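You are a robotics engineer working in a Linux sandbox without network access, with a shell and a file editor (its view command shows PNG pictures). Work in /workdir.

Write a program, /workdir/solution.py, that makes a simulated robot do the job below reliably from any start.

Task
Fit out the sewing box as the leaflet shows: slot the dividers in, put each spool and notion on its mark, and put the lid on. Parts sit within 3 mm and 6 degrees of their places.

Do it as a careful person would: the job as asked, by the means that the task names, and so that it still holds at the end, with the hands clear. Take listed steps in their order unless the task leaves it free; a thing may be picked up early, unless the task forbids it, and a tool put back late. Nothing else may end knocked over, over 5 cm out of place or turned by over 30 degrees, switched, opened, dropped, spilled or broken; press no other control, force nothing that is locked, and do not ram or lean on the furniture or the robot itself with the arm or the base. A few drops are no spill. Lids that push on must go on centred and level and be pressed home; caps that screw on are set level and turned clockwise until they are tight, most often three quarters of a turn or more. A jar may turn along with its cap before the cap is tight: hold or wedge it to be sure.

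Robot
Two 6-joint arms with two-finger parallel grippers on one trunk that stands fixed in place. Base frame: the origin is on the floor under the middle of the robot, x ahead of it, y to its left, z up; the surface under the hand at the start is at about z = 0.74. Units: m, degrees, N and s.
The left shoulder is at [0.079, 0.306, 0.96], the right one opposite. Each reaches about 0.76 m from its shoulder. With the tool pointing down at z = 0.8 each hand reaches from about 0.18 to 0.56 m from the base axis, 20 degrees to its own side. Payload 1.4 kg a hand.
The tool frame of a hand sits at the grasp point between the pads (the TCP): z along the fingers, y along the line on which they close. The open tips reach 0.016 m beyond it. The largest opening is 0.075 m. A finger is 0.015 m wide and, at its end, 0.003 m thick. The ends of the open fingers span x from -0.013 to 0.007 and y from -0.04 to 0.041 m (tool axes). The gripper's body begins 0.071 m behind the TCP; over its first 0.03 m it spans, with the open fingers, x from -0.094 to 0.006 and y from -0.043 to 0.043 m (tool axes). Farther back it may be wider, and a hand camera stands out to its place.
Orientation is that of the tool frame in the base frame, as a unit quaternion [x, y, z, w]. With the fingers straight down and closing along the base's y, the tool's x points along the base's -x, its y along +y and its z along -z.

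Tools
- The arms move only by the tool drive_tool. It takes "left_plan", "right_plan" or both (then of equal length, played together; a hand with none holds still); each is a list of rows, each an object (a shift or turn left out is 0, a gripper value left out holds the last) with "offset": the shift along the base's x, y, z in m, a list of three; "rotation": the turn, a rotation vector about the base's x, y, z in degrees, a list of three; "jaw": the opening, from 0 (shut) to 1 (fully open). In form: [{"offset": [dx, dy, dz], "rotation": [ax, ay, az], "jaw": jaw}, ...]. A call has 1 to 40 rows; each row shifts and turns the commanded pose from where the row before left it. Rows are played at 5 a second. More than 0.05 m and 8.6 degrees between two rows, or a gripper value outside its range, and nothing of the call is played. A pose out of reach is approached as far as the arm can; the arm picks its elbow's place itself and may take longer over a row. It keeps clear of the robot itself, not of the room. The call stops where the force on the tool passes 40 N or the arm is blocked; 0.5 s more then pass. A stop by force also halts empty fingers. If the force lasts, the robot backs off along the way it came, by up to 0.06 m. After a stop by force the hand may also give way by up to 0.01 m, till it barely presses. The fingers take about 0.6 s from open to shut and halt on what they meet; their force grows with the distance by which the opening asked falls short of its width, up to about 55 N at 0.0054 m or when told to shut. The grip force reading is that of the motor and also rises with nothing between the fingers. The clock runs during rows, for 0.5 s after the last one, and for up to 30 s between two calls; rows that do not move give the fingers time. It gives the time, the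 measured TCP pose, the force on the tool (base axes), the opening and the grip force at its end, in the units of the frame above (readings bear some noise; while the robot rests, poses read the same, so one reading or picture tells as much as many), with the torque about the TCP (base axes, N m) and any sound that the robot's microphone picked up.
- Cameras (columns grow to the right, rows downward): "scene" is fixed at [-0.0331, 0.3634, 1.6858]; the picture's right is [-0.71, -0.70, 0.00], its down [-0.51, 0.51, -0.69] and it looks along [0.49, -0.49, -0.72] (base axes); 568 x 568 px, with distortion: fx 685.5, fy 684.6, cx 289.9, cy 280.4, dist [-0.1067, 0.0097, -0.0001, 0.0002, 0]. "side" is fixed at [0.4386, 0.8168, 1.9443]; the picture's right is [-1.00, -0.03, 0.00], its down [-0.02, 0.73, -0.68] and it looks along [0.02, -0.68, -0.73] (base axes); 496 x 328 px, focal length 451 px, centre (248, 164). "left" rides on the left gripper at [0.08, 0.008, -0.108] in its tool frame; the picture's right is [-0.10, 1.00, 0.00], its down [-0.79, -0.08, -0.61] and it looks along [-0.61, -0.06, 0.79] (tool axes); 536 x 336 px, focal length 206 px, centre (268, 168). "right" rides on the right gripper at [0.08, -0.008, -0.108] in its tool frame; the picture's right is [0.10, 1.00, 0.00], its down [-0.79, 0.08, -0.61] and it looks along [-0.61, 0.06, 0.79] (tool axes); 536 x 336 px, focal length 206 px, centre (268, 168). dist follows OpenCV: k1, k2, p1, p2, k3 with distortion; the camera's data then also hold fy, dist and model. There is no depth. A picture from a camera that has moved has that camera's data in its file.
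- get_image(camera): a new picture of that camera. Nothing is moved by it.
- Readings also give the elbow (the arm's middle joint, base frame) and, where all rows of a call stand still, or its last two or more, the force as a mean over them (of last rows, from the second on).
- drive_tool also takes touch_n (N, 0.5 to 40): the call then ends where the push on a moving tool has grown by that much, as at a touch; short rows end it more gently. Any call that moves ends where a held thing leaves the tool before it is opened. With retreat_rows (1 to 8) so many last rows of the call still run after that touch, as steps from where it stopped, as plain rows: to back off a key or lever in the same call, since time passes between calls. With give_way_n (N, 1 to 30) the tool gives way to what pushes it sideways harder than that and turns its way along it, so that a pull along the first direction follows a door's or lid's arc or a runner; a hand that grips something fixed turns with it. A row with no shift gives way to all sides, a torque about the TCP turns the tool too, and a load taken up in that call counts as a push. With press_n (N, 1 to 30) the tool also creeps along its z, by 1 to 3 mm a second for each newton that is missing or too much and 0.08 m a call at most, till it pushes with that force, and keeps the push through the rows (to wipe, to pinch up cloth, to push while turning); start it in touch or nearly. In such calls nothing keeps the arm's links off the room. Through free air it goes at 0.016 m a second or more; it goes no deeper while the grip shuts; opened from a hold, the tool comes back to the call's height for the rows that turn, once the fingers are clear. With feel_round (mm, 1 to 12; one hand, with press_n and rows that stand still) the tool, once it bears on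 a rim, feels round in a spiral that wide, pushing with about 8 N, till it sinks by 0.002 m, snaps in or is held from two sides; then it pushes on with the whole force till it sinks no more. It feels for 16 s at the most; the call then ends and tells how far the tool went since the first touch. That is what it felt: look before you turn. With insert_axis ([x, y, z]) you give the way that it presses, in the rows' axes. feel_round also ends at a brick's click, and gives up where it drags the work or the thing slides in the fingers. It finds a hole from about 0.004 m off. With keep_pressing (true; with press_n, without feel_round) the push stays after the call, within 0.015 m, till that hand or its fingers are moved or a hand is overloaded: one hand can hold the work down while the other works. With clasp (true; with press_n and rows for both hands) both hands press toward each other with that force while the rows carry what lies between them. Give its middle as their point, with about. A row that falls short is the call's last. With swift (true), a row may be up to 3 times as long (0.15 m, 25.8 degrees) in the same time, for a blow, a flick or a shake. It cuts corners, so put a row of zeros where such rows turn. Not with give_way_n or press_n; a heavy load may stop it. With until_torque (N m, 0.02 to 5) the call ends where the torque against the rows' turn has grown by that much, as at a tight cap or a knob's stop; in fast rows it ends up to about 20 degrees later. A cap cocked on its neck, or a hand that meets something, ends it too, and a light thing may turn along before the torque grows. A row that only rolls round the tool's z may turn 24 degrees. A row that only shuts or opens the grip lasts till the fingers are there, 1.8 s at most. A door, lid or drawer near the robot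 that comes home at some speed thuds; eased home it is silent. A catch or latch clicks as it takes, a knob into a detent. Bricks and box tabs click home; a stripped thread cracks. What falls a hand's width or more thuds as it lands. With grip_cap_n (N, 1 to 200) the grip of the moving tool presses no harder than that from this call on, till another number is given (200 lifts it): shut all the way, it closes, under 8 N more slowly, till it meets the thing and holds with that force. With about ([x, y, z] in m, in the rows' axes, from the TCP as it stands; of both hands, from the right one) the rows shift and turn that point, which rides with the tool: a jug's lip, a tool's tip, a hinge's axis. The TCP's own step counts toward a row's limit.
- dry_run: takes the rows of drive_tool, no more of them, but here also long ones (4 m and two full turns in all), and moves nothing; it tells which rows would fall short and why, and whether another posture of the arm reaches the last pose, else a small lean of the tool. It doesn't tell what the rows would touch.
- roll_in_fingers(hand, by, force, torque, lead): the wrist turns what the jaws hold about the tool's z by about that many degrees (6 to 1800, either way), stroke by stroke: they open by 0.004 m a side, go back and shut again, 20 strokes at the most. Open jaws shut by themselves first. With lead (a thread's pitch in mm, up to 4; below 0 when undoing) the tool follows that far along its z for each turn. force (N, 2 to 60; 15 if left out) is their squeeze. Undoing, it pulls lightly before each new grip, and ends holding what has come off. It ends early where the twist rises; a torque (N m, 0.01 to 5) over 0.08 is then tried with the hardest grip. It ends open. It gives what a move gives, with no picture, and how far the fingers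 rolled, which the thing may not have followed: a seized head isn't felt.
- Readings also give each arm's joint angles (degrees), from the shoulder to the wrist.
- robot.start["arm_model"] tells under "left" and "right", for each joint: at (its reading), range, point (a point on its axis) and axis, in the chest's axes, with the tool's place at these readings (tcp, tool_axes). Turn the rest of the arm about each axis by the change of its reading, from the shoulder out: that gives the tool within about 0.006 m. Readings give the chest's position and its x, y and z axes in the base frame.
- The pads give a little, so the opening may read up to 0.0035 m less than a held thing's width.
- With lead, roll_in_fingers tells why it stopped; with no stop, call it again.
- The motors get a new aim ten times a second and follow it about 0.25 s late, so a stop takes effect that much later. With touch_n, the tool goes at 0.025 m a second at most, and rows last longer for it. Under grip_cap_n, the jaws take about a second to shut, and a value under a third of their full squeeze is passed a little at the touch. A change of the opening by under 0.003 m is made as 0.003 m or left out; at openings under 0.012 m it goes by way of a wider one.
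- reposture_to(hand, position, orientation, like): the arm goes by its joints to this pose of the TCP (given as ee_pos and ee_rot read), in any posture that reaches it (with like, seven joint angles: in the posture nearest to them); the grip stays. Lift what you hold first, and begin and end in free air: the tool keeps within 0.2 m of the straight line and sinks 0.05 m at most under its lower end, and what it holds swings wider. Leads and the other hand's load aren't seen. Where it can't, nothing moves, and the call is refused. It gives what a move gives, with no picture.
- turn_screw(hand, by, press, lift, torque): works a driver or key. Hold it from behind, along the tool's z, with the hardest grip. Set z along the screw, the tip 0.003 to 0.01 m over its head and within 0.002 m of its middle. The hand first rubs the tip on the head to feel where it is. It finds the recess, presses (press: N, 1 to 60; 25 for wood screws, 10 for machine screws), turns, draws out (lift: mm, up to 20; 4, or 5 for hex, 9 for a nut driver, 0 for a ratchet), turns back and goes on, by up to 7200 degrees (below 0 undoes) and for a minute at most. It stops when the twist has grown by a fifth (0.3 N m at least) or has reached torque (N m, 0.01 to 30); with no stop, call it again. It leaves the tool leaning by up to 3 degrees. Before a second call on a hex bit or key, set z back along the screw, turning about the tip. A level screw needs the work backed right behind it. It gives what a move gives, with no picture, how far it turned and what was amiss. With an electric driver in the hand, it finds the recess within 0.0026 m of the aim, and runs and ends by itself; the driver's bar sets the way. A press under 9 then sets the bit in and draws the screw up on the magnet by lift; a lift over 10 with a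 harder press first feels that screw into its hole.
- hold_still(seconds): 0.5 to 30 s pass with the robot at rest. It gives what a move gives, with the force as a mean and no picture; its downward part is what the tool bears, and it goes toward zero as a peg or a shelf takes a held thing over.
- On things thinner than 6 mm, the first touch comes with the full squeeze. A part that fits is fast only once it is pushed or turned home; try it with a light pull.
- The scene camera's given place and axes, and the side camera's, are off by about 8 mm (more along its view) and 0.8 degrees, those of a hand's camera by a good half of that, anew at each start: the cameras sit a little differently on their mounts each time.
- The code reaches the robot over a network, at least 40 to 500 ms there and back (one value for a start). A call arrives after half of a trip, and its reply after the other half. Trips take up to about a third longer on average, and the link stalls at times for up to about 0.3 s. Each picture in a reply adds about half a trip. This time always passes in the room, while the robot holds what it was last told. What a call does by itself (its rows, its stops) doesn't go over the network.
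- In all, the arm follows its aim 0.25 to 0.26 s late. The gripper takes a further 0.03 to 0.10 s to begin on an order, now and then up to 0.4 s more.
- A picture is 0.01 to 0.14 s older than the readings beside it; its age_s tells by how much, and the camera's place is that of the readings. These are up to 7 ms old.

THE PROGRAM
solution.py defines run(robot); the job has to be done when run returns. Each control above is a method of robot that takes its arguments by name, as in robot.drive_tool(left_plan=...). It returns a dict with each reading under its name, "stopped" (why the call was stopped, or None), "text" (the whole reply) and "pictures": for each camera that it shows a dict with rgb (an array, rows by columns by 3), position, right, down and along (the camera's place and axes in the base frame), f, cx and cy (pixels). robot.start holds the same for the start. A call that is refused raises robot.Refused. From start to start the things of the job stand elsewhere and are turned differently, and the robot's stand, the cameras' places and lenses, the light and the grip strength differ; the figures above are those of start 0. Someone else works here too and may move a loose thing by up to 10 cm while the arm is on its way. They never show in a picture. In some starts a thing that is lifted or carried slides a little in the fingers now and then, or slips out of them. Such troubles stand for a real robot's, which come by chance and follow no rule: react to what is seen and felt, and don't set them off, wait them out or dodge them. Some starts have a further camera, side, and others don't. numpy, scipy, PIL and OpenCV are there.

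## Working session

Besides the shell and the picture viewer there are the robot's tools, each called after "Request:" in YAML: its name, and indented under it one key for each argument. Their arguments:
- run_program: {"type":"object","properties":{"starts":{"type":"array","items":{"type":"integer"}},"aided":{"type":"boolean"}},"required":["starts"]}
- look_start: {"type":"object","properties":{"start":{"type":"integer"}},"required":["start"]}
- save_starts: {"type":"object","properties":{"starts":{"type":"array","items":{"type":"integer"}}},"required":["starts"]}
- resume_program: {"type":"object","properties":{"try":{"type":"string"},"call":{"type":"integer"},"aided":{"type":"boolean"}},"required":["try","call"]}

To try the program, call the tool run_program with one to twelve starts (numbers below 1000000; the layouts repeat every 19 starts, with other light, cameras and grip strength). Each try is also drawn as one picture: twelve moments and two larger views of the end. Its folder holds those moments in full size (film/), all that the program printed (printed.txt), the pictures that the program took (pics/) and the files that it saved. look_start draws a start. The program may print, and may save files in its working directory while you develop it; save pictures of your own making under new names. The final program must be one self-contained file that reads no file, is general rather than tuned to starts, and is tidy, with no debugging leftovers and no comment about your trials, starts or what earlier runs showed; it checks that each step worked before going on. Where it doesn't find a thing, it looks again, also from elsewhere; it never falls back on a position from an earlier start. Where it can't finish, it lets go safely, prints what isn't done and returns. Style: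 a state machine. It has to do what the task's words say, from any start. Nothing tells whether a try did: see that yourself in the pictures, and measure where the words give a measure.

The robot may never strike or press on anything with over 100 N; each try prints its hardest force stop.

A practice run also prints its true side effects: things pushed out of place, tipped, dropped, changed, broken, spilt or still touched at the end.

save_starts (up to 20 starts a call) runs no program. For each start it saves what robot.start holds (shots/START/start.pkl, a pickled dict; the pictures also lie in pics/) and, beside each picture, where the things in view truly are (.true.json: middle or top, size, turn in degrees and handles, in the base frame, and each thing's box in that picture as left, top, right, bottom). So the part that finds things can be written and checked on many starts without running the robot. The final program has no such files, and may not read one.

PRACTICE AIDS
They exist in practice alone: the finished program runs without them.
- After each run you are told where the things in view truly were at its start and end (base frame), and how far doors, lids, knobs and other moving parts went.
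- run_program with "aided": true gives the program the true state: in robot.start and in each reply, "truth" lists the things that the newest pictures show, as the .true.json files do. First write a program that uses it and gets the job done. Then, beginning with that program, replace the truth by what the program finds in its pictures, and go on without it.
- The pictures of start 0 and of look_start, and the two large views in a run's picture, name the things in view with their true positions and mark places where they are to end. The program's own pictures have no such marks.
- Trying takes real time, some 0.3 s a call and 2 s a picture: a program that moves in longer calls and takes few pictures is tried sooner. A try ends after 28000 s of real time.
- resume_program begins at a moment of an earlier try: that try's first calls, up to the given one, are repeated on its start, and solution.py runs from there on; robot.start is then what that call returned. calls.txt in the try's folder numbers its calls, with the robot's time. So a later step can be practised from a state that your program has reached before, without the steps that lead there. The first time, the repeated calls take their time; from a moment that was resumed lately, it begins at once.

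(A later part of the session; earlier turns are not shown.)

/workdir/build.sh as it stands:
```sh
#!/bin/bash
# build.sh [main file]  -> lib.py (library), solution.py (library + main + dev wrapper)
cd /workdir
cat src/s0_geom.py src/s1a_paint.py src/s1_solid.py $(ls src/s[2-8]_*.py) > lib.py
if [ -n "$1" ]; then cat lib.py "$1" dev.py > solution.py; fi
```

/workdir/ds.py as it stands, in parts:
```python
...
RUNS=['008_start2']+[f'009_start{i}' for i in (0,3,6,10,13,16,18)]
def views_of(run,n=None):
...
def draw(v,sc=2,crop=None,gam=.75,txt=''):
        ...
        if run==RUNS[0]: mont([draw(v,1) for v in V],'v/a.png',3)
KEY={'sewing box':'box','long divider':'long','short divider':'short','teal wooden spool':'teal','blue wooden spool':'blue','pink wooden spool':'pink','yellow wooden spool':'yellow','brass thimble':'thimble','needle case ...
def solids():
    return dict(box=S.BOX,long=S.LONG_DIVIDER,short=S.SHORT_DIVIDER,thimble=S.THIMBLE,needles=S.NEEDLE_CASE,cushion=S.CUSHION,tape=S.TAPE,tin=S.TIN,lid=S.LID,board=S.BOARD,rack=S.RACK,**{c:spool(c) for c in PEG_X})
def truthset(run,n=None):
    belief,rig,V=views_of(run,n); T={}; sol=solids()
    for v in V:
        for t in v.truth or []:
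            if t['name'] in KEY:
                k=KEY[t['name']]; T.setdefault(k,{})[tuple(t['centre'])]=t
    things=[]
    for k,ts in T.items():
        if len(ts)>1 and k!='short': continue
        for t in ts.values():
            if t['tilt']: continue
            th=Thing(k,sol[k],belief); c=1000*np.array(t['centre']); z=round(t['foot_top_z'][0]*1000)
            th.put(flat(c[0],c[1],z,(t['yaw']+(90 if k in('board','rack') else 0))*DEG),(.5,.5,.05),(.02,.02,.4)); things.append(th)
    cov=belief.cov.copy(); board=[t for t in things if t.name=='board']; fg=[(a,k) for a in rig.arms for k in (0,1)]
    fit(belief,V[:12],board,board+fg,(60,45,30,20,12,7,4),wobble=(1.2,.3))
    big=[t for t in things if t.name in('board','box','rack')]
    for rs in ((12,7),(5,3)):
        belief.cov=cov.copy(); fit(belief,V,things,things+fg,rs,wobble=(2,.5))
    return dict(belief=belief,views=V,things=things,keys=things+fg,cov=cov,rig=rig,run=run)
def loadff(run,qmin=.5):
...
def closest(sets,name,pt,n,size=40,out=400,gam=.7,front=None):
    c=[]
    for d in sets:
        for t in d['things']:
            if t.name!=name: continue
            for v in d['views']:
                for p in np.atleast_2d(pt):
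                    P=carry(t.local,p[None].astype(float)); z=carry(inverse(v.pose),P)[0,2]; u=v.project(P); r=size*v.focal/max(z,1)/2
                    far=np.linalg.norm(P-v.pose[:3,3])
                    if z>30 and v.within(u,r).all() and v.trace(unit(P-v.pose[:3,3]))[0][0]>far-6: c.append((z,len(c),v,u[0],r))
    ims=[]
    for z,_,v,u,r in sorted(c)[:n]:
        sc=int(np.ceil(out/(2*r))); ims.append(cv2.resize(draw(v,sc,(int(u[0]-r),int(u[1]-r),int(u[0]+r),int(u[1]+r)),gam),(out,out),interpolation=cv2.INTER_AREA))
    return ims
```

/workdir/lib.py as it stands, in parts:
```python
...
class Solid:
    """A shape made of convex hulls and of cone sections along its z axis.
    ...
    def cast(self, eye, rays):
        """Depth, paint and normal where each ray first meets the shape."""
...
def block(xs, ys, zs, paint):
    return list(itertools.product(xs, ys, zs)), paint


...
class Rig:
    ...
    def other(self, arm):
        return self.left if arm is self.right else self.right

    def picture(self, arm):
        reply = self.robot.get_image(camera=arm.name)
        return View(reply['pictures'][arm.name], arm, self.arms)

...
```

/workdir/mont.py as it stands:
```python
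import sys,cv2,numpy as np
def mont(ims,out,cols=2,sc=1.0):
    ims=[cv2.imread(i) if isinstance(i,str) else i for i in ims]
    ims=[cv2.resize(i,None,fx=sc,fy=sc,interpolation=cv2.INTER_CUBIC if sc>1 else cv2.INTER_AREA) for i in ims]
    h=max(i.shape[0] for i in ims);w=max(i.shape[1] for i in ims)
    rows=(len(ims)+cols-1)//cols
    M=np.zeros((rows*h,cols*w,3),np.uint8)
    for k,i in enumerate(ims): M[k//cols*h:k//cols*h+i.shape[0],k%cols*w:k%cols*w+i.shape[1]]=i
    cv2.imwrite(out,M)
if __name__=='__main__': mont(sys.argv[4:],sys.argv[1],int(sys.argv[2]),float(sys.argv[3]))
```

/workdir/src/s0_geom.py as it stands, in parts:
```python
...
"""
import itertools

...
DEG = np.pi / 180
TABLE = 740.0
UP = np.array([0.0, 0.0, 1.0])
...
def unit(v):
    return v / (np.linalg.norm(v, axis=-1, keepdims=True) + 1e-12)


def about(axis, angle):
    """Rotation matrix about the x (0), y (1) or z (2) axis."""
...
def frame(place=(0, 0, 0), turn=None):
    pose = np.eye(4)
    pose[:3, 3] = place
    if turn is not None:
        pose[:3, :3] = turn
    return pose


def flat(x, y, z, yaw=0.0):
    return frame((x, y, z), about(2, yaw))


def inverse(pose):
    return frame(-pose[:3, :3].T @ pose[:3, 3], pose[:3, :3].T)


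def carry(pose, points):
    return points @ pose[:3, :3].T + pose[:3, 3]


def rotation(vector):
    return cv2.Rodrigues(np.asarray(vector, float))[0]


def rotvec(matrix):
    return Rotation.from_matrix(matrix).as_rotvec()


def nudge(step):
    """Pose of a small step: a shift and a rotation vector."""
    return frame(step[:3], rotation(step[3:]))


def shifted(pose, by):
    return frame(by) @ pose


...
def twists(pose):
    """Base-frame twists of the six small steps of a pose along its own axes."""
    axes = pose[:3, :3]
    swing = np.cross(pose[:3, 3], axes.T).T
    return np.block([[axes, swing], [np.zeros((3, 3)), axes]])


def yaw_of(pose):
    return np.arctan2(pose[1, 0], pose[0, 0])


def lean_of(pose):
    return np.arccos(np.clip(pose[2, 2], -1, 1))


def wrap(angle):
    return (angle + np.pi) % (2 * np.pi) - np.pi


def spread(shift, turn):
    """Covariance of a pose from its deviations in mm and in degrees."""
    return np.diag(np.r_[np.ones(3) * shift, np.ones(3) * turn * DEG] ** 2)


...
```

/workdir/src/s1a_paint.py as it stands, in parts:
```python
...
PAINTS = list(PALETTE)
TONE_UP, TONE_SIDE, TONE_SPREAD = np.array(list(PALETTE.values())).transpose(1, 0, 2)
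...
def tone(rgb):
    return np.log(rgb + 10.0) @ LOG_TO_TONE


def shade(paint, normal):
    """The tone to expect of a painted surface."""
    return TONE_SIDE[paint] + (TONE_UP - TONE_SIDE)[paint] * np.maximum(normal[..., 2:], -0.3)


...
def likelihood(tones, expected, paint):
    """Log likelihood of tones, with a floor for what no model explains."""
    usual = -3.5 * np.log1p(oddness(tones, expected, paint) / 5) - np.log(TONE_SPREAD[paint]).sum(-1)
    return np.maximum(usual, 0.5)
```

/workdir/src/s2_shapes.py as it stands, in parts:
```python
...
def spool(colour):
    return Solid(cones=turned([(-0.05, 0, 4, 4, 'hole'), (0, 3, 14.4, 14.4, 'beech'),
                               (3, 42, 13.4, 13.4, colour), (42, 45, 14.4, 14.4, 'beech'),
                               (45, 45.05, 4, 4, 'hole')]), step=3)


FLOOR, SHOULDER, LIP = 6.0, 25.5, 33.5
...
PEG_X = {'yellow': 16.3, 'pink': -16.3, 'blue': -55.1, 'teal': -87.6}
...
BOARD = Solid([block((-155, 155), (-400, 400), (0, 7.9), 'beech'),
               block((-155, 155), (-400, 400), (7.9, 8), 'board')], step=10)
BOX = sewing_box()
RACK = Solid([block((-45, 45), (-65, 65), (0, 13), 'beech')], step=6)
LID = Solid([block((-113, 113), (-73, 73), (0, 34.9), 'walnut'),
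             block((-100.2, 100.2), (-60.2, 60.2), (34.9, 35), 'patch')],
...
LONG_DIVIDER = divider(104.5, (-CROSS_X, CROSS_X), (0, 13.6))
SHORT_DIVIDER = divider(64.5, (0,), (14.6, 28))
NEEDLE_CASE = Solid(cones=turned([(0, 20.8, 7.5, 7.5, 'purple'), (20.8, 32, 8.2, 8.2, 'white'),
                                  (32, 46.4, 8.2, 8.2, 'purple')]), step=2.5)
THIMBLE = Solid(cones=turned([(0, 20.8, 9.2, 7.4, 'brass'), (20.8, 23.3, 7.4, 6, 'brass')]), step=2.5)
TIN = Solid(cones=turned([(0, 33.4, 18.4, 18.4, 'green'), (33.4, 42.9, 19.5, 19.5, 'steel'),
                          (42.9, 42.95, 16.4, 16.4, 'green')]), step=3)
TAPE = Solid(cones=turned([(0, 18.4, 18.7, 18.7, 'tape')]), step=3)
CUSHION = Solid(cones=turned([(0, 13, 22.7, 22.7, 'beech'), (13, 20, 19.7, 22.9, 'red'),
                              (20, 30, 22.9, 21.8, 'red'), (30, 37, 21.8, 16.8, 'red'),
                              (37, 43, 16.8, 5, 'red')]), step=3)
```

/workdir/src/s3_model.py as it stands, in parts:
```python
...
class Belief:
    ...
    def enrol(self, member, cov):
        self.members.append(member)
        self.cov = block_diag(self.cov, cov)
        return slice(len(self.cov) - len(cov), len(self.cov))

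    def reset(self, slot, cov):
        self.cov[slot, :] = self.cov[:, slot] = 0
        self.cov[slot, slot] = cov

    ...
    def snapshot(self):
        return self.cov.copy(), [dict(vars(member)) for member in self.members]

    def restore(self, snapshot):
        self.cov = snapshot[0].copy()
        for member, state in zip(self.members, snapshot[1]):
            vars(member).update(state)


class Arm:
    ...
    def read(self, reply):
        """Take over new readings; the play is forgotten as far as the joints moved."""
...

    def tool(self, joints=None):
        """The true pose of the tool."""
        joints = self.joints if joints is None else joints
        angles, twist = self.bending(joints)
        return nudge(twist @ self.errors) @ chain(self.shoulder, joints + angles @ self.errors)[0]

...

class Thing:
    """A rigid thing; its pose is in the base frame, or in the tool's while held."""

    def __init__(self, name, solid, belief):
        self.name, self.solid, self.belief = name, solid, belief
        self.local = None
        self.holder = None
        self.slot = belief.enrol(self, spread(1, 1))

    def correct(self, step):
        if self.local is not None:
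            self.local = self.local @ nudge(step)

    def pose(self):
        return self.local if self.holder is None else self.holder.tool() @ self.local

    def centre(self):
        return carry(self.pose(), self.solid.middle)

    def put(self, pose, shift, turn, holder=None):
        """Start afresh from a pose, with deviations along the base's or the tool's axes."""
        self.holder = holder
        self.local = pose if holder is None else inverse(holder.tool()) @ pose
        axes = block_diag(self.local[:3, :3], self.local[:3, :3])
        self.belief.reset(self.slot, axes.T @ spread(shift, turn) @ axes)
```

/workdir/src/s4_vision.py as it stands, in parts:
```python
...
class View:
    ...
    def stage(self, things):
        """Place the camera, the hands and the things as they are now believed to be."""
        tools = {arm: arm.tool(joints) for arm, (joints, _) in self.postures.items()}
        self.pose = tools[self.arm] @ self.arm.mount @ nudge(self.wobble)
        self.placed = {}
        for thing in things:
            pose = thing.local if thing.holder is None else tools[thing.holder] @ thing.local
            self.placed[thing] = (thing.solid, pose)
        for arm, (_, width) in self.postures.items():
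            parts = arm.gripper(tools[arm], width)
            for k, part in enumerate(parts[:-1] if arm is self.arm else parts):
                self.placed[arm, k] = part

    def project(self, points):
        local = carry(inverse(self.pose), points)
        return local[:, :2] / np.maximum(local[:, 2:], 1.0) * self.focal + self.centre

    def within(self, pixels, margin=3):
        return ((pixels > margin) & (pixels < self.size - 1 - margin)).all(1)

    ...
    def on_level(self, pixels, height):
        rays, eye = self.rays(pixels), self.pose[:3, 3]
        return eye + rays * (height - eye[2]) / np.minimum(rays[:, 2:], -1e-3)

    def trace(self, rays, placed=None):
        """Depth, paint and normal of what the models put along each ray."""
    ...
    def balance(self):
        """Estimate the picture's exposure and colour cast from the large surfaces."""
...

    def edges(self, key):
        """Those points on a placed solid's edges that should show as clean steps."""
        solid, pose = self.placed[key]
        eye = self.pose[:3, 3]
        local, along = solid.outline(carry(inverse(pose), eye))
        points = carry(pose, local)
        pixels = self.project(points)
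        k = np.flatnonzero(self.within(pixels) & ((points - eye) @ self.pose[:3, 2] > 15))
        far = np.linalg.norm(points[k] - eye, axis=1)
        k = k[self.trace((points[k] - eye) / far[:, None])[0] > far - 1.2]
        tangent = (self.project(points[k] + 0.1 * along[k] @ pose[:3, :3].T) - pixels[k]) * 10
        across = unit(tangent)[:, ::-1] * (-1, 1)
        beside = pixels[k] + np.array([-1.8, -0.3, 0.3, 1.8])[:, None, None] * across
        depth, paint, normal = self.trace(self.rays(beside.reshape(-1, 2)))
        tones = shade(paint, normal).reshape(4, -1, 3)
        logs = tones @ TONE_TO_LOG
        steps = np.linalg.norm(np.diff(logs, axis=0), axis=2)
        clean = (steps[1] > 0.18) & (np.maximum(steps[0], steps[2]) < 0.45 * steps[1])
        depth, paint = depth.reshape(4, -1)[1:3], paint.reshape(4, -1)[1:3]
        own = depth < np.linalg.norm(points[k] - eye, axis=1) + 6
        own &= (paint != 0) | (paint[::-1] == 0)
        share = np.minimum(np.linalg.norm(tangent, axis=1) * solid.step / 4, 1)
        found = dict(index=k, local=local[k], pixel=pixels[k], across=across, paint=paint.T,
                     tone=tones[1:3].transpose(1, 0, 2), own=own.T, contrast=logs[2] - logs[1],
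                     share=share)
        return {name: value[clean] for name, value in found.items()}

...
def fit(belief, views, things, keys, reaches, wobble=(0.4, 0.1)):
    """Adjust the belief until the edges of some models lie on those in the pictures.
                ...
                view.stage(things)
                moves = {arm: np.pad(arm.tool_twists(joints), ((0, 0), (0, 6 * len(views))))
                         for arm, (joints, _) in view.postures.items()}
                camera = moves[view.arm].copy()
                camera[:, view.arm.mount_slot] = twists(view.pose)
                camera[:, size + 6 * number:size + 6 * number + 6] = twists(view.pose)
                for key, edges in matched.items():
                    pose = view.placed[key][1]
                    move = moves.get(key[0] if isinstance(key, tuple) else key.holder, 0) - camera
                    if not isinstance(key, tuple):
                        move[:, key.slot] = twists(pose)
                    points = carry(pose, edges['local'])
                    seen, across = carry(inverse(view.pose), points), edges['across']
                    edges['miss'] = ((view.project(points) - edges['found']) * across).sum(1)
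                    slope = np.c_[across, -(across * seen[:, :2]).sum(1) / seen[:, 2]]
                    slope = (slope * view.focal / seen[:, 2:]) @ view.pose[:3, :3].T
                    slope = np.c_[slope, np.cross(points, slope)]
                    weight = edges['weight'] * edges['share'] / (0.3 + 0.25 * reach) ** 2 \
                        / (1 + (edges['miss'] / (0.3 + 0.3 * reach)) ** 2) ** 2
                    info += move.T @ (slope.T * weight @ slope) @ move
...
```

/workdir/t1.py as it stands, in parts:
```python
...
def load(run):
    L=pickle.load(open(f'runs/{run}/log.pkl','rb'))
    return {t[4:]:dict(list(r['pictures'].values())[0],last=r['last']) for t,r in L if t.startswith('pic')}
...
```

```bash
cd /workdir && export OMP_NUM_THREADS=1 OPENBLAS_NUM_THREADS=1 && python - <<'E'
s=open('src/s3_model.py').read()
a=s.index('class Thing')
s=s[:a]+'''class Thing:
    """A rigid thing; its pose is in the base frame, or in that of what holds it."""

    def __init__(self, name, solid, belief, paint=None, rests=()):
        self.name, self.solid, self.belief = name, solid, belief
        self.paint, self.rests = paint, rests
        self.local = None
        self.holder = None
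        self.slot = belief.enrol(self, spread(1, 1))

    def correct(self, step):
        if self.local is not None:
            self.local = self.local @ nudge(step)

    def pose(self):
        return self.local if self.holder is None else self.holder.pose() @ self.local

    def centre(self):
        return carry(self.pose(), self.solid.middle)

    def doubt(self, shift, turn):
        """A covariance from deviations along the axes of the base or of the holder."""
        axes = block_diag(self.local[:3, :3], self.local[:3, :3])
        return axes.T @ spread(shift, turn) @ axes

    def put(self, pose, shift, turn, holder=None):
        self.holder = holder
        self.local = pose if holder is None else inverse(holder.pose()) @ pose
        self.belief.reset(self.slot, self.doubt(shift, turn))

    def loosen(self, shift, turn):
        self.belief.loosen(self.slot, self.doubt(shift, turn))


'''
s=s.replace("def tool(self, joints=None)","def pose(self, joints=None)")
open('src/s3_model.py','w').write(s)
s=open('src/s4_vision.py').read()
s=s.replace("""        tools = {arm: arm.tool(joints) for arm, (joints, _) in self.postures.items()}
        self.pose = tools[self.arm] @ self.arm.mount @ nudge(self.wobble)
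        self.placed = {}
        for thing in things:
            pose = thing.local if thing.holder is None else tools[thing.holder] @ thing.local
            self.placed[thing] = (thing.solid, pose)
""","""        tools = {arm: arm.pose(joints) for arm, (joints, _) in self.postures.items()}

        def pose_of(thing):
            if thing is None or thing in tools:
                return tools.get(thing, np.eye(4))
            return pose_of(thing.holder) @ thing.local

        self.pose = tools[self.arm] @ self.arm.mount @ nudge(self.wobble)
        self.placed = {thing: (thing.solid, pose_of(thing)) for thing in things}
        self.backdrop = None
""")
s=s.replace("""                    move = moves.get(key[0] if isinstance(key, tuple) else key.holder, 0) - camera
                    if not isinstance(key, tuple):
                        move[:, key.slot] = twists(pose)
""","""                    move, link = -camera, key[0] if isinstance(key, tuple) else key
                    while isinstance(link, Thing):
                        move[:, link.slot] = twists(view.placed[link][1])
                        link = link.holder
                    move += moves.get(link, 0)
""")
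s=s.replace("""    def edges(self, key):""","""    def gain(self, points, expected, paint, margin):
        \"\"\"How much better than the staged models surfaces at these points explain the picture.

        Gives the log likelihood ratios, and which points are in view and no
        more than `margin` behind what is staged.
        \"\"\"
        if self.backdrop is None:
            pixels = self.grid(2)
            depth, behind, normal = self.trace(self.rays(pixels))
            tones = tone(cv2.blur(self.rgb, (3, 3))[pixels[:, 1], pixels[:, 0]]) - self.cast
            self.backdrop = depth, tones, likelihood(tones, shade(behind, normal), behind)
        depth, tones, known = self.backdrop
        pixels = self.project(points.reshape(-1, 3))
        seen = self.within(pixels, 0).reshape(points.shape[:-1])
        index = np.where(seen, (((pixels / 2).astype(int)) @ (self.size[1] // 2, 1)).reshape(seen.shape), 0)
        seen &= np.linalg.norm(points - self.pose[:3, 3], axis=-1) < depth[index] + margin
        return seen * (likelihood(tones[index], expected, paint) - known[index]), seen

    def template(self, solid, pose, count):
        \"\"\"Evenly spread points on what would show of a solid, with their tones and paints.\"\"\"
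        eye, middle = self.pose[:3, 3], carry(pose, solid.middle)
        plane = np.linalg.svd([middle - eye])[2][1:]
        grid = np.mgrid[-count:count + 1, -count:count + 1].reshape(2, -1).T
        rays = unit(middle - eye + grid @ plane * 1.1 * solid.radius / count)
        depth, paint, normal = solid.cast(carry(inverse(pose), eye), rays @ pose[:3, :3])
        k = np.isfinite(depth)
        return eye + rays[k] * depth[k, None], shade(paint[k], normal[k] @ pose[:3, :3].T), paint[k]

    def edges(self, key):""")
open('src/s4_vision.py','w').write(s)
s=open('src/s2_shapes.py').read()
s=s.replace("LID = Solid(","""RACK_ROWS = (-42, 0, 42)
FULL_RACK = Solid([block((-45, 45), (-65, 65), (0, 13), 'beech')]
                  + [block((-half, half), (y - 2, y + 2), (4, 32), 'beech')
                     for half, y in zip((104.5, 64.5, 64.5), RACK_ROWS)], step=4)
LID = Solid(""")
open('src/s2_shapes.py','w').write(s)
E
cat > src/s6_scene.py <<'E'
# ------------------------------------------------------------------- scene

WORKPLACE = np.array([[150.0, -700.0], [720.0, 440.0]])


def turns(count, tip=0.0, span=360):
    """Orientations tipped about y and then turned evenly about the vertical."""
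    return [about(2, k * span / count * DEG) @ about(1, tip * DEG) for k in range(count)]


class Scene:
    """The things of the job, and the ways to find them and to keep track of them."""

    def __init__(self, rig, belief):
        self.rig, self.belief = rig, belief
        stands, topples = turns(1), turns(16, 90) + turns(1, 180)
        flats = [turn @ about(0, np.pi / 2) for turn in turns(36)]
        self.board = Thing('board', BOARD, belief)
        self.box = Thing('box', BOX, belief, 'walnut', turns(36))
        self.lid = Thing('lid', LID, belief, 'patch', turns(18, span=180))
        self.rack = Thing('rack', FULL_RACK, belief, 'beech', turns(36))
        self.dividers = [Thing(name, solid, belief, 'beech', flats) for name, solid in (
            ('long divider', LONG_DIVIDER), ('first short divider', SHORT_DIVIDER),
            ('second short divider', SHORT_DIVIDER))]
        self.spools = {colour: Thing(colour + ' spool', spool(colour), belief, colour,
                                     stands + turns(8, 90, 180)) for colour in PEG_X}
        self.needles = Thing('needle case', NEEDLE_CASE, belief, 'purple', stands + topples)
        self.thimble = Thing('thimble', THIMBLE, belief, 'brass', stands + topples)
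        self.tin = Thing('pin tin', TIN, belief, 'green', stands + topples)
        self.tape = Thing('measuring tape', TAPE, belief, 'tape', stands + turns(8, 90, 180))
        self.cushion = Thing('pincushion', CUSHION, belief, 'red', stands + topples)
        self.small = [self.cushion, self.tin, self.tape, *self.spools.values(), self.needles,
                      self.thimble]
        self.all = [self.board, self.box, self.lid, self.rack, *self.dividers, *self.small]
        self.fingers = [(arm, k) for arm in rig.arms for k in (0, 1)]

    def known(self):
        return [thing for thing in self.all if thing.local is not None]

    def ground(self, points):
        """Height of the table, or of the flat thing on it, under each point."""
        heights = np.full(len(points), TABLE)
        for thing, level in ((self.board, 8), (self.box, FLOOR)):
            if thing.local is not None and thing.holder is None:
                inside = (abs(carry(inverse(thing.local), points)[:, :2]) < thing.solid.high[:2]).all(1)
                heights[inside] = np.maximum(heights[inside], thing.local[2, 3] + level)
        return heights

    def rested(self, solid, place, turn):
        """The pose of a solid that is let down with its middle over a place."""
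        pose = frame((*place[:2], TABLE), turn) @ frame(-solid.middle)
        points = carry(pose, solid.points)
        return shifted(pose, UP * (self.ground(points) - points[:, 2]).max())

    def edge_near(self, place, reach):
        """The outward direction of the board's edge, if it is within reach of a place."""
        local = carry(inverse(self.board.local), np.r_[place[:2], TABLE])[:2]
        beyond = abs(local) - BOARD.high[:2]
        axis = beyond.argmax()
        if abs(beyond[axis]) < reach:
            return self.board.local[:3, axis] * np.sign(local[axis])
        return None

    def find_board(self, views):
        """Calibrate both arms on the board's edges; gives the share of them that was found."""
        green = []
        for view in views:
            pixels = view.grid(4)
            tones = tone(view.rgb[pixels[:, 1], pixels[:, 0]])
            pixels = pixels[(tones[:, 1] < -0.2) & (tones[:, 2] < -0.05) & (tones[:, 2] > tones[:, 1])]
            green.append(view.on_level(pixels[view.rays(pixels)[:, 2] < -0.6], TABLE + 8))
        green = np.vstack(green)
        if len(green) < 100:
            return 0.0
        middle = np.percentile(green[:, 0], 3) + BOARD.high[0], np.percentile(green[:, 1], [0.5, 99.5]).mean()
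        self.board.put(flat(*middle, TABLE), (30, 40, 0.1), (0.02, 0.02, 2))
        return fit(self.belief, views, [self.board], [self.board, *self.fingers],
                   (60, 45, 30, 20, 12, 7, 4, 2), (0.8, 0.2))[self.board][1]

    def hints(self, thing, views, count=4):
        """The places where the pictures show most of a thing's colour unexplained."""
        cells = np.mgrid[WORKPLACE[0, 0]:WORKPLACE[1, 0]:5, WORKPLACE[0, 1]:WORKPLACE[1, 1]:5]
        points = np.dstack([*cells, np.full_like(cells[0], TABLE + 22)])
        paint = PAINTS.index(thing.paint)
        votes, voters = 0, 0.5
        for view in views:
            gain, seen = view.gain(points, (TONE_UP[paint] + TONE_SIDE[paint]) / 2, paint, 15)
            votes, voters = votes + np.maximum(gain - 0.5, 0), voters + seen
        votes = cv2.GaussianBlur(votes / voters, (0, 0), thing.solid.radius / 12)
        places = []
        while len(places) < count and votes.max() > 0.04:
            places.append(points[np.unravel_index(votes.argmax(), votes.shape)])
            votes[np.linalg.norm(points - places[-1], axis=2) < thing.solid.radius + 15] = 0
        return places

    def sweep(self, solid, pose, views, span, steps):
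        """Slide a pose over a grid; gives the best gain, its share per point, and the pose."""
        shifts = np.mgrid[-steps:steps + 1, -steps:steps + 1, 0:1].reshape(3, -1).T * span / max(steps, 1)
        total, count = 0, 10
        for view in views:
            points, tones, paints = view.template(solid, pose, 9 if steps > 3 else 18)
            gain, seen = view.gain(points + shifts[:, None], tones, paints, 10)
            total, count = total + gain.sum(1), count + seen.sum(1)
        best = total.argmax()
        return total[best], total[best] / count[best], shifted(pose, shifts[best])

    def guesses(self, thing, place, views):
        """The likeliest resting poses of a thing near a place."""
        solid, rests = thing.solid, list(thing.rests)
        outward = self.edge_near(place, solid.radius + 5)
        if thing in self.small and outward is not None:
            rests += [rotation(np.cross(UP, outward) * lean * DEG) for lean in (13, 22)]
        span = 8 + 0.4 * solid.radius
        found = sorted((self.sweep(solid, self.rested(solid, place, turn), views, span, 6)
                        for turn in rests), key=lambda guess: -guess[0])
        poses = []
        for total, _, pose in found:
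            if total > 0.6 * found[0][0] > 0 and len(poses) < 4 and all(
                    np.linalg.norm(rotvec(pose[:3, :3].T @ other[:3, :3])) > 35 * DEG for other in poses):
                poses.append(pose)
        return [max((self.sweep(solid, self.rested(solid, carry(pose, solid.middle),
                                                   about(2, yaw * DEG) @ pose[:3, :3]), views, span / 5, 3)
                     for yaw in (-6, -3, 0, 3, 6)), key=lambda guess: guess[0])[2] for pose in poses]

    def settle(self, thing, pose, holder=None):
        """Start a thing's estimate from a pose in which it should be at rest."""
        edge = self.edge_near(carry(pose, thing.solid.middle), min(thing.solid.radius, 30))
        if edge is not None or thing not in self.small:
            thing.put(pose, (4, 4, 2), (6, 6, 10), holder)
        else:
            thing.put(pose, (4, 4, 0.4), (1.5, 1.5, 10), holder)

    def locate(self, thing, views, places=None):
        """Search pictures for a thing, near some places or wherever its colour shows."""
        thing.local = thing.holder = None
        others = self.known()
        for view in views:
            view.stage(others)
            view.balance()
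        before, trials = self.belief.snapshot(), []
        for place in self.hints(thing, views) if places is None else places:
            near = [view for view in views if view.within(view.project(place[None]), 8)[0]]
            near = sorted(near, key=lambda view: np.linalg.norm(view.pose[:3, 3] - place))[:4]
            for pose in self.guesses(thing, place, near) if near else []:
                copies = [copy.copy(view) for view in near]
                self.settle(thing, pose)
                count, share = fit(self.belief, copies, others + [thing], [thing], (6, 4, 3, 2))[thing]
                total, gain, _ = self.sweep(thing.solid, thing.local, near, 0, 0)
                print('   ', thing.name, place, thing.centre(), '%.0f' % (lean_of(thing.local) / DEG), np.array([count, share, total, gain])) if DEBUG else 0
                if count > 8 and share > 0.35 and gain > 0.4:
                    trials.append((total * share / len(near), thing.local))
                self.belief.restore(before)
        if trials:
            self.settle(thing, max(trials, key=lambda trial: trial[0])[1])
        return bool(trials)

    def find_all(self, views):
        """Search pictures for all things that are not yet known."""
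        for thing in (self.lid, self.box, self.rack, *self.small):
            if thing.local is None and self.locate(thing, views) and thing is self.rack:
                self.rack.solid = RACK
                for divider, y in zip(self.dividers, RACK_ROWS):
                    divider.put(self.rack.local @ frame((0, y, 4)), (3, 1, 0.5), (1.5, 0.5, 1), self.rack)
        return fit(self.belief, views, self.known(), self.known() + self.fingers, (5, 3, 2))


DEBUG = False


E
sed -i 's/^import itertools/import copy\nimport itertools/' src/s0_geom.py; ./build.sh; cat > t_find.py <<'E'
from ds import *
import sys
NM={'sewing box':'box','long divider':'long divider','short divider':'short divider','teal wooden spool':'teal spool','blue wooden spool':'blue spool','pink wooden spool':'pink spool','yellow wooden spool':'yellow spool','brass thimble':'thimble','needle case':'needle case','red pincushion':'pincushion','rolled measuring tape':'measuring tape','safety pin tin':'pin tin','sewing box lid':'lid'}
def compare(sc,truth,q):
    out=[]
    for th in sc.all:
        ts=[t for t in truth if th.name.endswith(NM.get(t['name'],'?'))]
        if th.local is None: out.append(f'MISSING {th.name}'); continue
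        if not ts: continue
        t=min(ts,key=lambda t:np.linalg.norm(1000*np.array(t['centre'])-th.centre())); e=th.centre()-1000*np.array(t['centre']); dl=lean_of(th.pose())/DEG-t['tilt']
        if th in sc.spools.values() and t['tilt']>100: dl=lean_of(th.pose())/DEG-(180-t['tilt'])
        dy=wrap(yaw_of(th.pose())-t['yaw']*DEG)/DEG if th is sc.box else wrap(2*(yaw_of(th.pose())-t['yaw']*DEG))/2/DEG if th not in sc.small else 0
        if np.linalg.norm(e)>4.5 or abs(dl)>4 or abs(dy)>1.5 or q[th][1]<.5: out.append(f'{th.name} {e.round(0)} lean{dl:+.0f}({t["tilt"]}) yaw{dy:+.1f} q{q[th][1]:.2f}')
    return out
if __name__=='__main__':
  S.DEBUG='-v' in sys.argv
  for run in [r for r in sys.argv[1:] if r[0]!='-']:
    t=time.time(); belief,rig,V=views_of(run,12); sc=Scene(rig,belief); b=sc.find_board(V); q=sc.find_all(V)
    print(run,'%.2f %.0fs'%(b,time.time()-t),compare(sc,[x for v in V for x in v.truth],q),flush=True)
  mont([draw(v,1) for v in V],'v/a.png',3)
E
python t_find.py 009_start0 -v | cut -c1-140
```

```text
    lid [715. 435. 762.] [781.32 499.84 768.47] 6 [ 564.47    0.04 1493.78    1.55]
    lid [715. 435. 762.] [791.33 504.59 768.62] 5 [ 496.1     0.03 1210.33    1.35]
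    lid [715. 435. 762.] [792.82 462.93 769.04] 2 [ 512.49    0.06 1018.26    1.12]
    lid [715. 435. 762.] [791.87 461.95 768.66] 1 [420.18   0.03 929.37   1.06]
    lid [150. 435. 762.] [217.77 510.96 768.29] 1 [ 71.31   0.05 219.84   0.96]
    lid [150. 435. 762.] [225.08 512.11 768.52] 2 [ 59.35   0.06 207.08   0.94]
    lid [150. 435. 762.] [212.62 511.78 768.52] 1 [ 60.85   0.15 191.32   0.8 ]
    lid [150. 435. 762.] [215.08 499.05 768.57] 1 [ 49.61   0.19 187.57   0.78]
    lid [330. 435. 762.] [276.76 502.26 768.03] 1 [614.24   0.3  457.49   0.6 ]
    box [ 715. -435.  762.] [ 637.69 -370.08  765.04] 1 [1448.84    0.26 3725.62    2.97]
    box [ 715. -435.  762.] [ 635.73 -358.81  766.2 ] 0 [1505.01    0.24 4054.77    3.15]
    box [ 715. -435.  762.] [ 669.85 -390.12  765.26] 2 [1360.45    0.36 2653.      2.17]
    box [ 715. -435.  762.] [ 668.34 -357.52  762.5 ] 3 [1086.28    0.32 3071.85    2.67]
    box [ 715. -270.  762.] [ 633.81 -313.28  764.75] 3 [1367.01    0.37 5656.66    4.4 ]
    box [ 715. -270.  762.] [ 661.55 -274.74  764.24] 1 [1262.99    0.45 3476.47    2.73]
    box [ 715. -270.  762.] [ 637.79 -315.39  765.22] 1 [1519.1     0.36 5218.87    3.9 ]
    box [ 715. -270.  762.] [ 661.32 -274.16  765.52] 0 [1457.13    0.44 3438.76    2.69]
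    box [ 565. -470.  762.] [ 628.96 -391.66  765.04] 0 [1466.39    0.39 3972.25    2.8 ]
    box [ 565. -470.  762.] [ 630.1  -394.46  763.88] 1 [1617.72    0.35 3765.5     2.67]
    box [665.   0. 762.] [720.5  -34.95 765.73] 2 [734.11   0.24  43.3    0.04]
    rack [650.   0. 762.] [639.62   5.1  763.48] 0 [ 504.63    0.85 3864.      4.75]
    rack [650.   0. 762.] [639.64   5.1  763.46] 0 [ 496.74    0.72 3343.45    4.18]
    rack [650.   0. 762.] [658.23  -9.87 763.57] 2 [ 435.68    0.24 2404.83    2.74]
    rack [650.   0. 762.] [652.59   3.59 763.86] 3 [ 411.18    0.26 2102.06    2.33]
    rack [ 605. -490.  762.] [ 592.81 -528.03  764.84] 1 [296.1    0.27 908.08   1.28]
    rack [ 605. -490.  762.] [ 594.99 -518.93  764.75] 3 [285.26   0.3  886.9    1.24]
    rack [ 605. -490.  762.] [ 629.44 -521.58  764.74] 0 [290.07   0.24 820.33   1.17]
    rack [ 605. -490.  762.] [ 597.19 -518.91  762.97] 1 [285.25   0.28 758.81   1.09]
    rack [525.  45. 762.] [595.95   6.22 763.62] 1 [ 654.31    0.44 1202.11    1.44]
    pincushion [425.  65. 762.] [422.8   63.52 765.66] 15 [ 675.76    0.55 5748.04    3.57]
    pincushion [425.  65. 762.] [423.42  62.99 765.93] 86 [ 386.11    0.43 3925.23    2.49]
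    pincushion [425.  65. 762.] [419.96  64.18 769.69] 87 [ 366.48    0.35 4059.96    2.43]
    pincushion [425.  65. 762.] [423.91  60.77 766.21] 88 [ 350.42    0.41 3844.09    2.44]
    pincushion [430.  15. 762.] [419.3   43.88 761.59] 87 [ 257.23    0.27 2100.01    1.35]
    pin tin [ 475. -490.  762.] [ 477.47 -494.76  769.41] 0 [ 214.34    0.91 3609.39    2.34]
    pin tin [ 475. -490.  762.] [ 482.25 -494.61  767.27] 90 [ 140.86    0.42 2110.88    1.43]
    pin tin [ 475. -490.  762.] [ 481.11 -495.02  766.7 ] 92 [ 221.69    0.36 2236.35    1.51]
    pin tin [ 515. -515.  762.] [ 488.38 -500.72  767.02] 91 [ 147.14    0.31 2130.96    1.41]
    pin tin [ 515. -515.  762.] [ 489.1  -498.53  766.8 ] 91 [ 224.15    0.28 1838.38    1.23]
    pin tin [ 515. -515.  762.] [ 489.12 -504.7   769.43] 0 [ 205.97    0.33 1331.01    0.87]
    pin tin [ 515. -515.  762.] [ 491.07 -499.48  767.53] 90 [ 158.62    0.35 1178.95    0.82]
    measuring tape [ 430. -300.  762.] [ 433.61 -303.91  755.52] 18 [  155.36     0.83 11099.88     4.53]
    measuring tape [ 430. -300.  762.] [ 432.73 -302.36  757.15] 103 [ 150.64    0.63 9994.88    4.28]
    measuring tape [ 430. -300.  762.] [ 430.9 -301.8  760.1] 84 [ 154.23    0.55 9263.09    4.12]
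    measuring tape [ 430. -300.  762.] [ 432.03 -303.07  759.74] 88 [ 146.34    0.52 8767.6     4.34]
    measuring tape [ 690. -595.  762.] [ 699.22 -604.79  756.64] 2 [56.77  0.28 62.27  0.05]
    measuring tape [ 685. -555.  762.] [ 689.91 -554.94  766.65] 90 [ 57.15   0.16 -83.03  -0.08]
    yellow spool [ 325. -290.  762.] [ 327.05 -294.95  762.49] 2 [ 133.47    0.87 1672.74    1.12]
    yellow spool [ 695. -600.  762.] [ 697.63 -602.87  766.62] 82 [  72.52    0.39 -189.18   -0.25]
    yellow spool [ 695. -600.  762.] [ 674.78 -581.66  770.51] 0 [ 39.99   0.33 168.2    0.17]
    yellow spool [ 695. -600.  762.] [ 672.13 -592.55  762.17] 90 [ 68.98   0.19 139.83   0.15]
    yellow spool [ 690. -555.  762.] [ 678.12 -532.13  762.13] 91 [ 85.78   0.22 406.87   0.36]
    pink spool [515.  65. 762.] [515.65  62.34 770.37] 0 [ 232.47    0.92 6831.32    4.16]
    blue spool [415. -20. 762.] [413.31 -17.57 754.03] 91 [  97.      0.88 3206.6     2.35]
    blue spool [415. -20. 762.] [413.67 -18.03 753.18] 90 [  94.13    0.88 3193.14    2.34]
    teal spool [ 645. -615.  762.] [ 625.57 -591.42  762.19] 90 [ 48.4    0.38 678.8    0.64]
    teal spool [ 585. -530.  762.] [ 568.31 -504.38  762.61] 90 [ 113.04    0.35 2647.01    2.18]
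    teal spool [ 585. -530.  762.] [ 560.61 -507.27  761.82] 91 [  86.5     0.32 2090.55    1.78]
    teal spool [ 585. -530.  762.] [ 570.74 -505.59  762.5 ] 90 [ 147.42    0.2  2088.43    1.71]
    teal spool [ 585. -530.  762.] [ 561.56 -503.77  762.21] 90 [  92.31    0.42 1933.49    1.59]
    teal spool [ 635. -570.  762.] [ 625.45 -544.19  762.57] 90 [109.15   0.28 990.59   0.8 ]
    teal spool [ 635. -570.  762.] [ 626.55 -548.9   762.07] 91 [111.14   0.27 831.79   0.7 ]
    teal spool [ 590. -575.  762.] [ 565.19 -574.06  762.44] 90 [  68.31    0.42 2022.04    1.62]
    teal spool [ 590. -575.  762.] [ 564.73 -565.87  762.18] 90 [  68.63    0.37 1996.4     1.67]
    teal spool [ 590. -575.  762.] [ 572.37 -580.24  762.61] 89 [  87.57    0.22 1187.5     0.99]
    needle case [ 420. -155.  762.] [ 406.96 -144.96  763.24] 0 [156.51   0.82 663.15   1.06]
    thimble [ 690. -600.  762.] [ 689.93 -601.36  757.12] 90 [ 42.86   0.43 869.1    1.01]
    thimble [ 690. -600.  762.] [ 693.08 -606.01  757.14] 90 [ 38.19   0.33 826.94   1.14]
    thimble [ 690. -600.  762.] [ 687.87 -597.83  757.06] 90 [ 42.2    0.3  749.72   0.88]
    thimble [ 690. -600.  762.] [ 695.6  -603.14  757.19] 90 [ 45.39   0.3  790.94   1.04]
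    thimble [500. -95. 762.] [499.46 -97.25 759.44] 1 [ 149.74    0.81 1514.4     1.16]
    thimble [ 675. -570.  762.] [ 692.46 -558.29  757.24] 90 [ 54.92   0.27 403.72   0.44]
    thimble [ 675. -570.  762.] [ 682.04 -549.77  756.96] 91 [ 62.22   0.33 446.99   0.49]
    thimble [ 675. -570.  762.] [ 681.55 -587.59  759.67] 180 [ 52.16   0.41 432.15   0.48]
    thimble [ 675. -570.  762.] [ 686.15 -551.52  757.12] 90 [ 48.78   0.25 299.54   0.3 ]
    thimble [ 705. -630.  762.] [ 698.1  -613.16  757.92] 86 [ 32.09   0.54 426.02   0.76]
    thimble [ 705. -630.  762.] [ 693.52 -610.68  753.4 ] 97 [ 32.62   0.64 750.82   1.08]
    thimble [ 705. -630.  762.] [ 696.3  -611.85  757.13] 88 [ 36.12   0.37 543.16   0.85]
    thimble [ 705. -630.  762.] [ 699.93 -612.69  758.28] 87 [ 32.65   0.31 290.92   0.49]
009_start0 0.75 32s ['box [ 8. -0.  0.] lean+3(0) yaw-0.7 q0.46', 'MISSING lid', 'teal spool [ 110. -439.   -8.] lean+90(0) yaw+0.0 q0.31']
```

```bash
cd /workdir && export OMP_NUM_THREADS=1 OPENBLAS_NUM_THREADS=1 && python - <<'E'
s=open('src/s6_scene.py').read()
s=s.replace("[[150.0, -700.0], [720.0, 440.0]]","[[170.0, -700.0], [730.0, 410.0]]")
s=s.replace("'walnut', turns(36)","'liner walnut', turns(36)").replace("'patch', turns(18","'patch walnut', turns(18")
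s=s.replace("""        paint = PAINTS.index(thing.paint)
        votes, voters = 0, 0.5
        for view in views:
            gain, seen = view.gain(points, (TONE_UP[paint] + TONE_SIDE[paint]) / 2, paint, 15)
            votes, voters = votes + np.maximum(gain - 0.5, 0), voters + seen
        votes = cv2.GaussianBlur(votes / voters, (0, 0), thing.solid.radius / 12)
""","""        paints = np.array([PAINTS.index(paint) for paint in thing.paints.split()])[:, None, None]
        votes, voters = 0, 0.5
        for view in views:
            gain, seen = view.gain(points, (TONE_UP[paints] + TONE_SIDE[paints]) / 2, paints, 15)
            votes, voters = votes + np.maximum(gain.max(0) - 0.5, 0), voters + seen
        votes = cv2.GaussianBlur(votes / voters, (0, 0), thing.solid.radius / 15,
                                 borderType=cv2.BORDER_CONSTANT)
""")
s=s.replace("share > 0.35 and gain > 0.4","share > 0.45 and gain > 0.4").replace("(self.lid, self.box, self.rack, *self.small)","(self.box, self.lid, self.rack, *self.small)")
s=s.replace("trials.append((total * share / len(near), thing.local))","trials.append((total * share ** 2 / len(near), thing.local))")
open('src/s6_scene.py','w').write(s)
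s=open('src/s3_model.py').read().replace("paint=None, rests","paints='', rests").replace("self.paint, self.rests = paint, rests","self.paints, self.rests = paints, rests"); open('src/s3_model.py','w').write(s)
E
./build.sh; (python t_find.py 008_start2 009_start{3,6,10} & python t_find.py 009_start{0,13,16,18}; wait)
```

```text
009_start0 0.75 27s []
008_start2 0.67 30s ['MISSING blue spool']
009_start13 0.76 25s ['long divider [ 4.  1. -2.] lean+0(0) yaw+0.1 q0.57', 'first short divider [ 5.  2. -1.] lean+1(0) yaw+0.4 q0.64', 'second short divider [ 5.  3. -1.] lean+1(0) yaw+0.4 q0.66', 'yellow spool [-0.  5.  1.] lean-0(90) yaw+0.0 q0.60']
009_start3 0.73 26s ['second short divider [ 5.  1. -1.] lean+1(0) yaw+0.4 q0.68', 'pincushion [2. 0. 2.] lean+6(0) yaw+0.0 q0.59']
009_start6 0.76 23s ['pincushion [2. 2. 2.] lean+4(0) yaw+0.0 q0.64']
009_start16 0.73 27s ['pincushion [2. 2. 3.] lean+5(0) yaw+0.0 q0.65']
009_start10 0.63 26s ['pincushion [0. 3. 4.] lean+19(0) yaw+0.0 q0.63']
009_start18 0.68 27s ['box [ 5. -2.  0.] lean+0(0) yaw-0.5 q0.89', 'long divider [ 6. -1. -1.] lean+0(0) yaw-0.4 q0.65', 'first short divider [ 7. -0. -1.] lean+0(0) yaw-0.4 q0.74', 'second short divider [ 8. -0. -1.] lean+1(0) yaw-0.2 q0.79', 'pincushion [5. 1. 2.] lean+0(0) yaw+0.0 q0.26', 'yellow spool [ 5.  1. -1.] lean-1(90) yaw+0.0 q0.71', 'pink spool [7. 2. 0.] lean+1(0) yaw+0.0 q0.84', 'blue spool [6. 1. 0.] lean+1(0) yaw+0.0 q0.98', 'needle case [ 5.  1. -0.] lean+0(0) yaw+0.0 q0.93', 'thimble [ 5. -0. -1.] lean+0(0) yaw+0.0 q0.80']
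```

```bash
cd /workdir && export OMP_NUM_THREADS=1 OPENBLAS_NUM_THREADS=1 && python - <<'E'
from ds import *
sets=[loadff(r,.6) for r in RUNS]
for d in sets:
    for v in d['views']: v.matched={}
# old calibrations are stale: use the stored camera poses
import pickle
K=pickle.load(open('v/kin.pkl','rb'))
E
cat > t_zoom.py <<'E'
from ds import *
import pickle,sys
def tracked(run):
    belief,rig,V=views_of(run); T={}; sol=solids(); things=[]
    for v in V:
        for x in v.truth or []:
            if x['name'] in KEY: T.setdefault(KEY[x['name']],{})[tuple(x['centre'])]=x
    for k,ts in T.items():
        if len(ts)>1 and k!='short': continue
        for x in ts.values():
            if x['tilt']: continue
            th=Thing(k,sol[k],belief); c=1000*np.array(x['centre']); th.true=flat(c[0],c[1],round(x['foot_top_z'][0]*1000),(x['yaw']+(90 if k in('board','rack') else 0))*DEG); th.put(th.true,(.5,.5,.05),(.02,.02,.4)); things.append(th)
    board=[x for x in things if x.name=='board'][0]; fg=[(a,k) for a in rig.arms for k in (0,1)]; cov=belief.cov.copy()
    fit(belief,V[:12],[board],[board]+fg,(60,45,30,20,12,7,4),wobble=(.8,.2)); belief.cov=cov.copy()
    fit(belief,V,things,things+fg,(8,5,3,2),wobble=(1.5,.4))
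    return dict(belief=belief,views=V,things=things,keys=things+fg,cov=cov,rig=rig,run=run)
if __name__=='__main__':
    sets=[tracked(r) for r in RUNS]; ims=[]
    for n,p,k,s in (('cushion',(0,0,22),4,66),('lid',(0,0,46),3,44),('tape',(0,0,10),2,56),('thimble',(0,0,12),1,40),('needles',(0,0,24),1,60),('tin',(0,0,22),1,66)): ims+=closest(sets,n,p,k,s,330)
    mont(ims,'v/a.png',4)
E
python t_zoom.py; python t_find.py 008_start2 -v | grep -i blue; grep -A16 -e '^--- 2 ' v/all.txt | grep -i blue
```

```text
    blue spool [340. 260. 762.] [343.66 257.34 762.28] 1 [124.11   0.9  448.49   0.3 ]
008_start2 0.67 34s ['MISSING blue spool']
   blue wooden spool        [0.344, 0.256, 0.762] [0.028, 0.028, 0.045] 148.0 0 [0.74, 0.785] Traceback (most recent call last):
  File "<stdin>", line 2, in <module>
  File "/workdir/ds.py", line 72, in loadff
    for v,w in zip(V,d['w']): v.wobble=w; v.stage(things); v.balance()
                                          ~~~~~~~^^^^^^^^
  File "/workdir/lib.py", line 615, in stage
    tools = {arm: arm.pose(joints) for arm, (joints, _) in self.postures.items()}
                  ~~~~~~~~^^^^^^^^
  File "/workdir/lib.py", line 526, in pose
    return nudge(twist @ self.errors) @ chain(self.shoulder, joints + angles @ self.errors)[0]
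                 ~~~~~~^~~~~~~~~~~~~
ValueError: matmul: Input operand 1 has a mismatch in its core dimension 0, with gufunc signature (n?,k),(k,m?)->(n?,m?) (size 15 is different from 24)
Traceback (most recent call last):
  File "/workdir/t_zoom.py", line 20, in <module>
    mont(ims,'v/a.png',4)
    ~~~~^^^^^^^^^^^^^^^^^
  File "/workdir/mont.py", line 5, in mont
    h=max(i.shape[0] for i in ims);w=max(i.shape[1] for i in ims)
ValueError: max() iterable argument is empty
```

```bash
cd /workdir && export OMP_NUM_THREADS=1 OPENBLAS_NUM_THREADS=1 && sed -i 's/\[0\]\[0\]>far-6:/[0][0]>far-size*.55:/' ds.py && sed -i 's/if count > 8 and share > 0.45 and gain > 0.4:/if count > 8 and gain > 0 and share + 0.3 * min(gain, 1) > 0.75:/' src/s6_scene.py && ./build.sh && sed -i 's/    sets=\[tracked(r) for r in RUNS\]; ims=\[\]/    sets=[tracked(r) for r in RUNS]; ims=[]\n    for d in sets:\n        for v in d["views"]: v.matched={}/' t_zoom.py && python t_zoom.py
```

```text
(no output)
```

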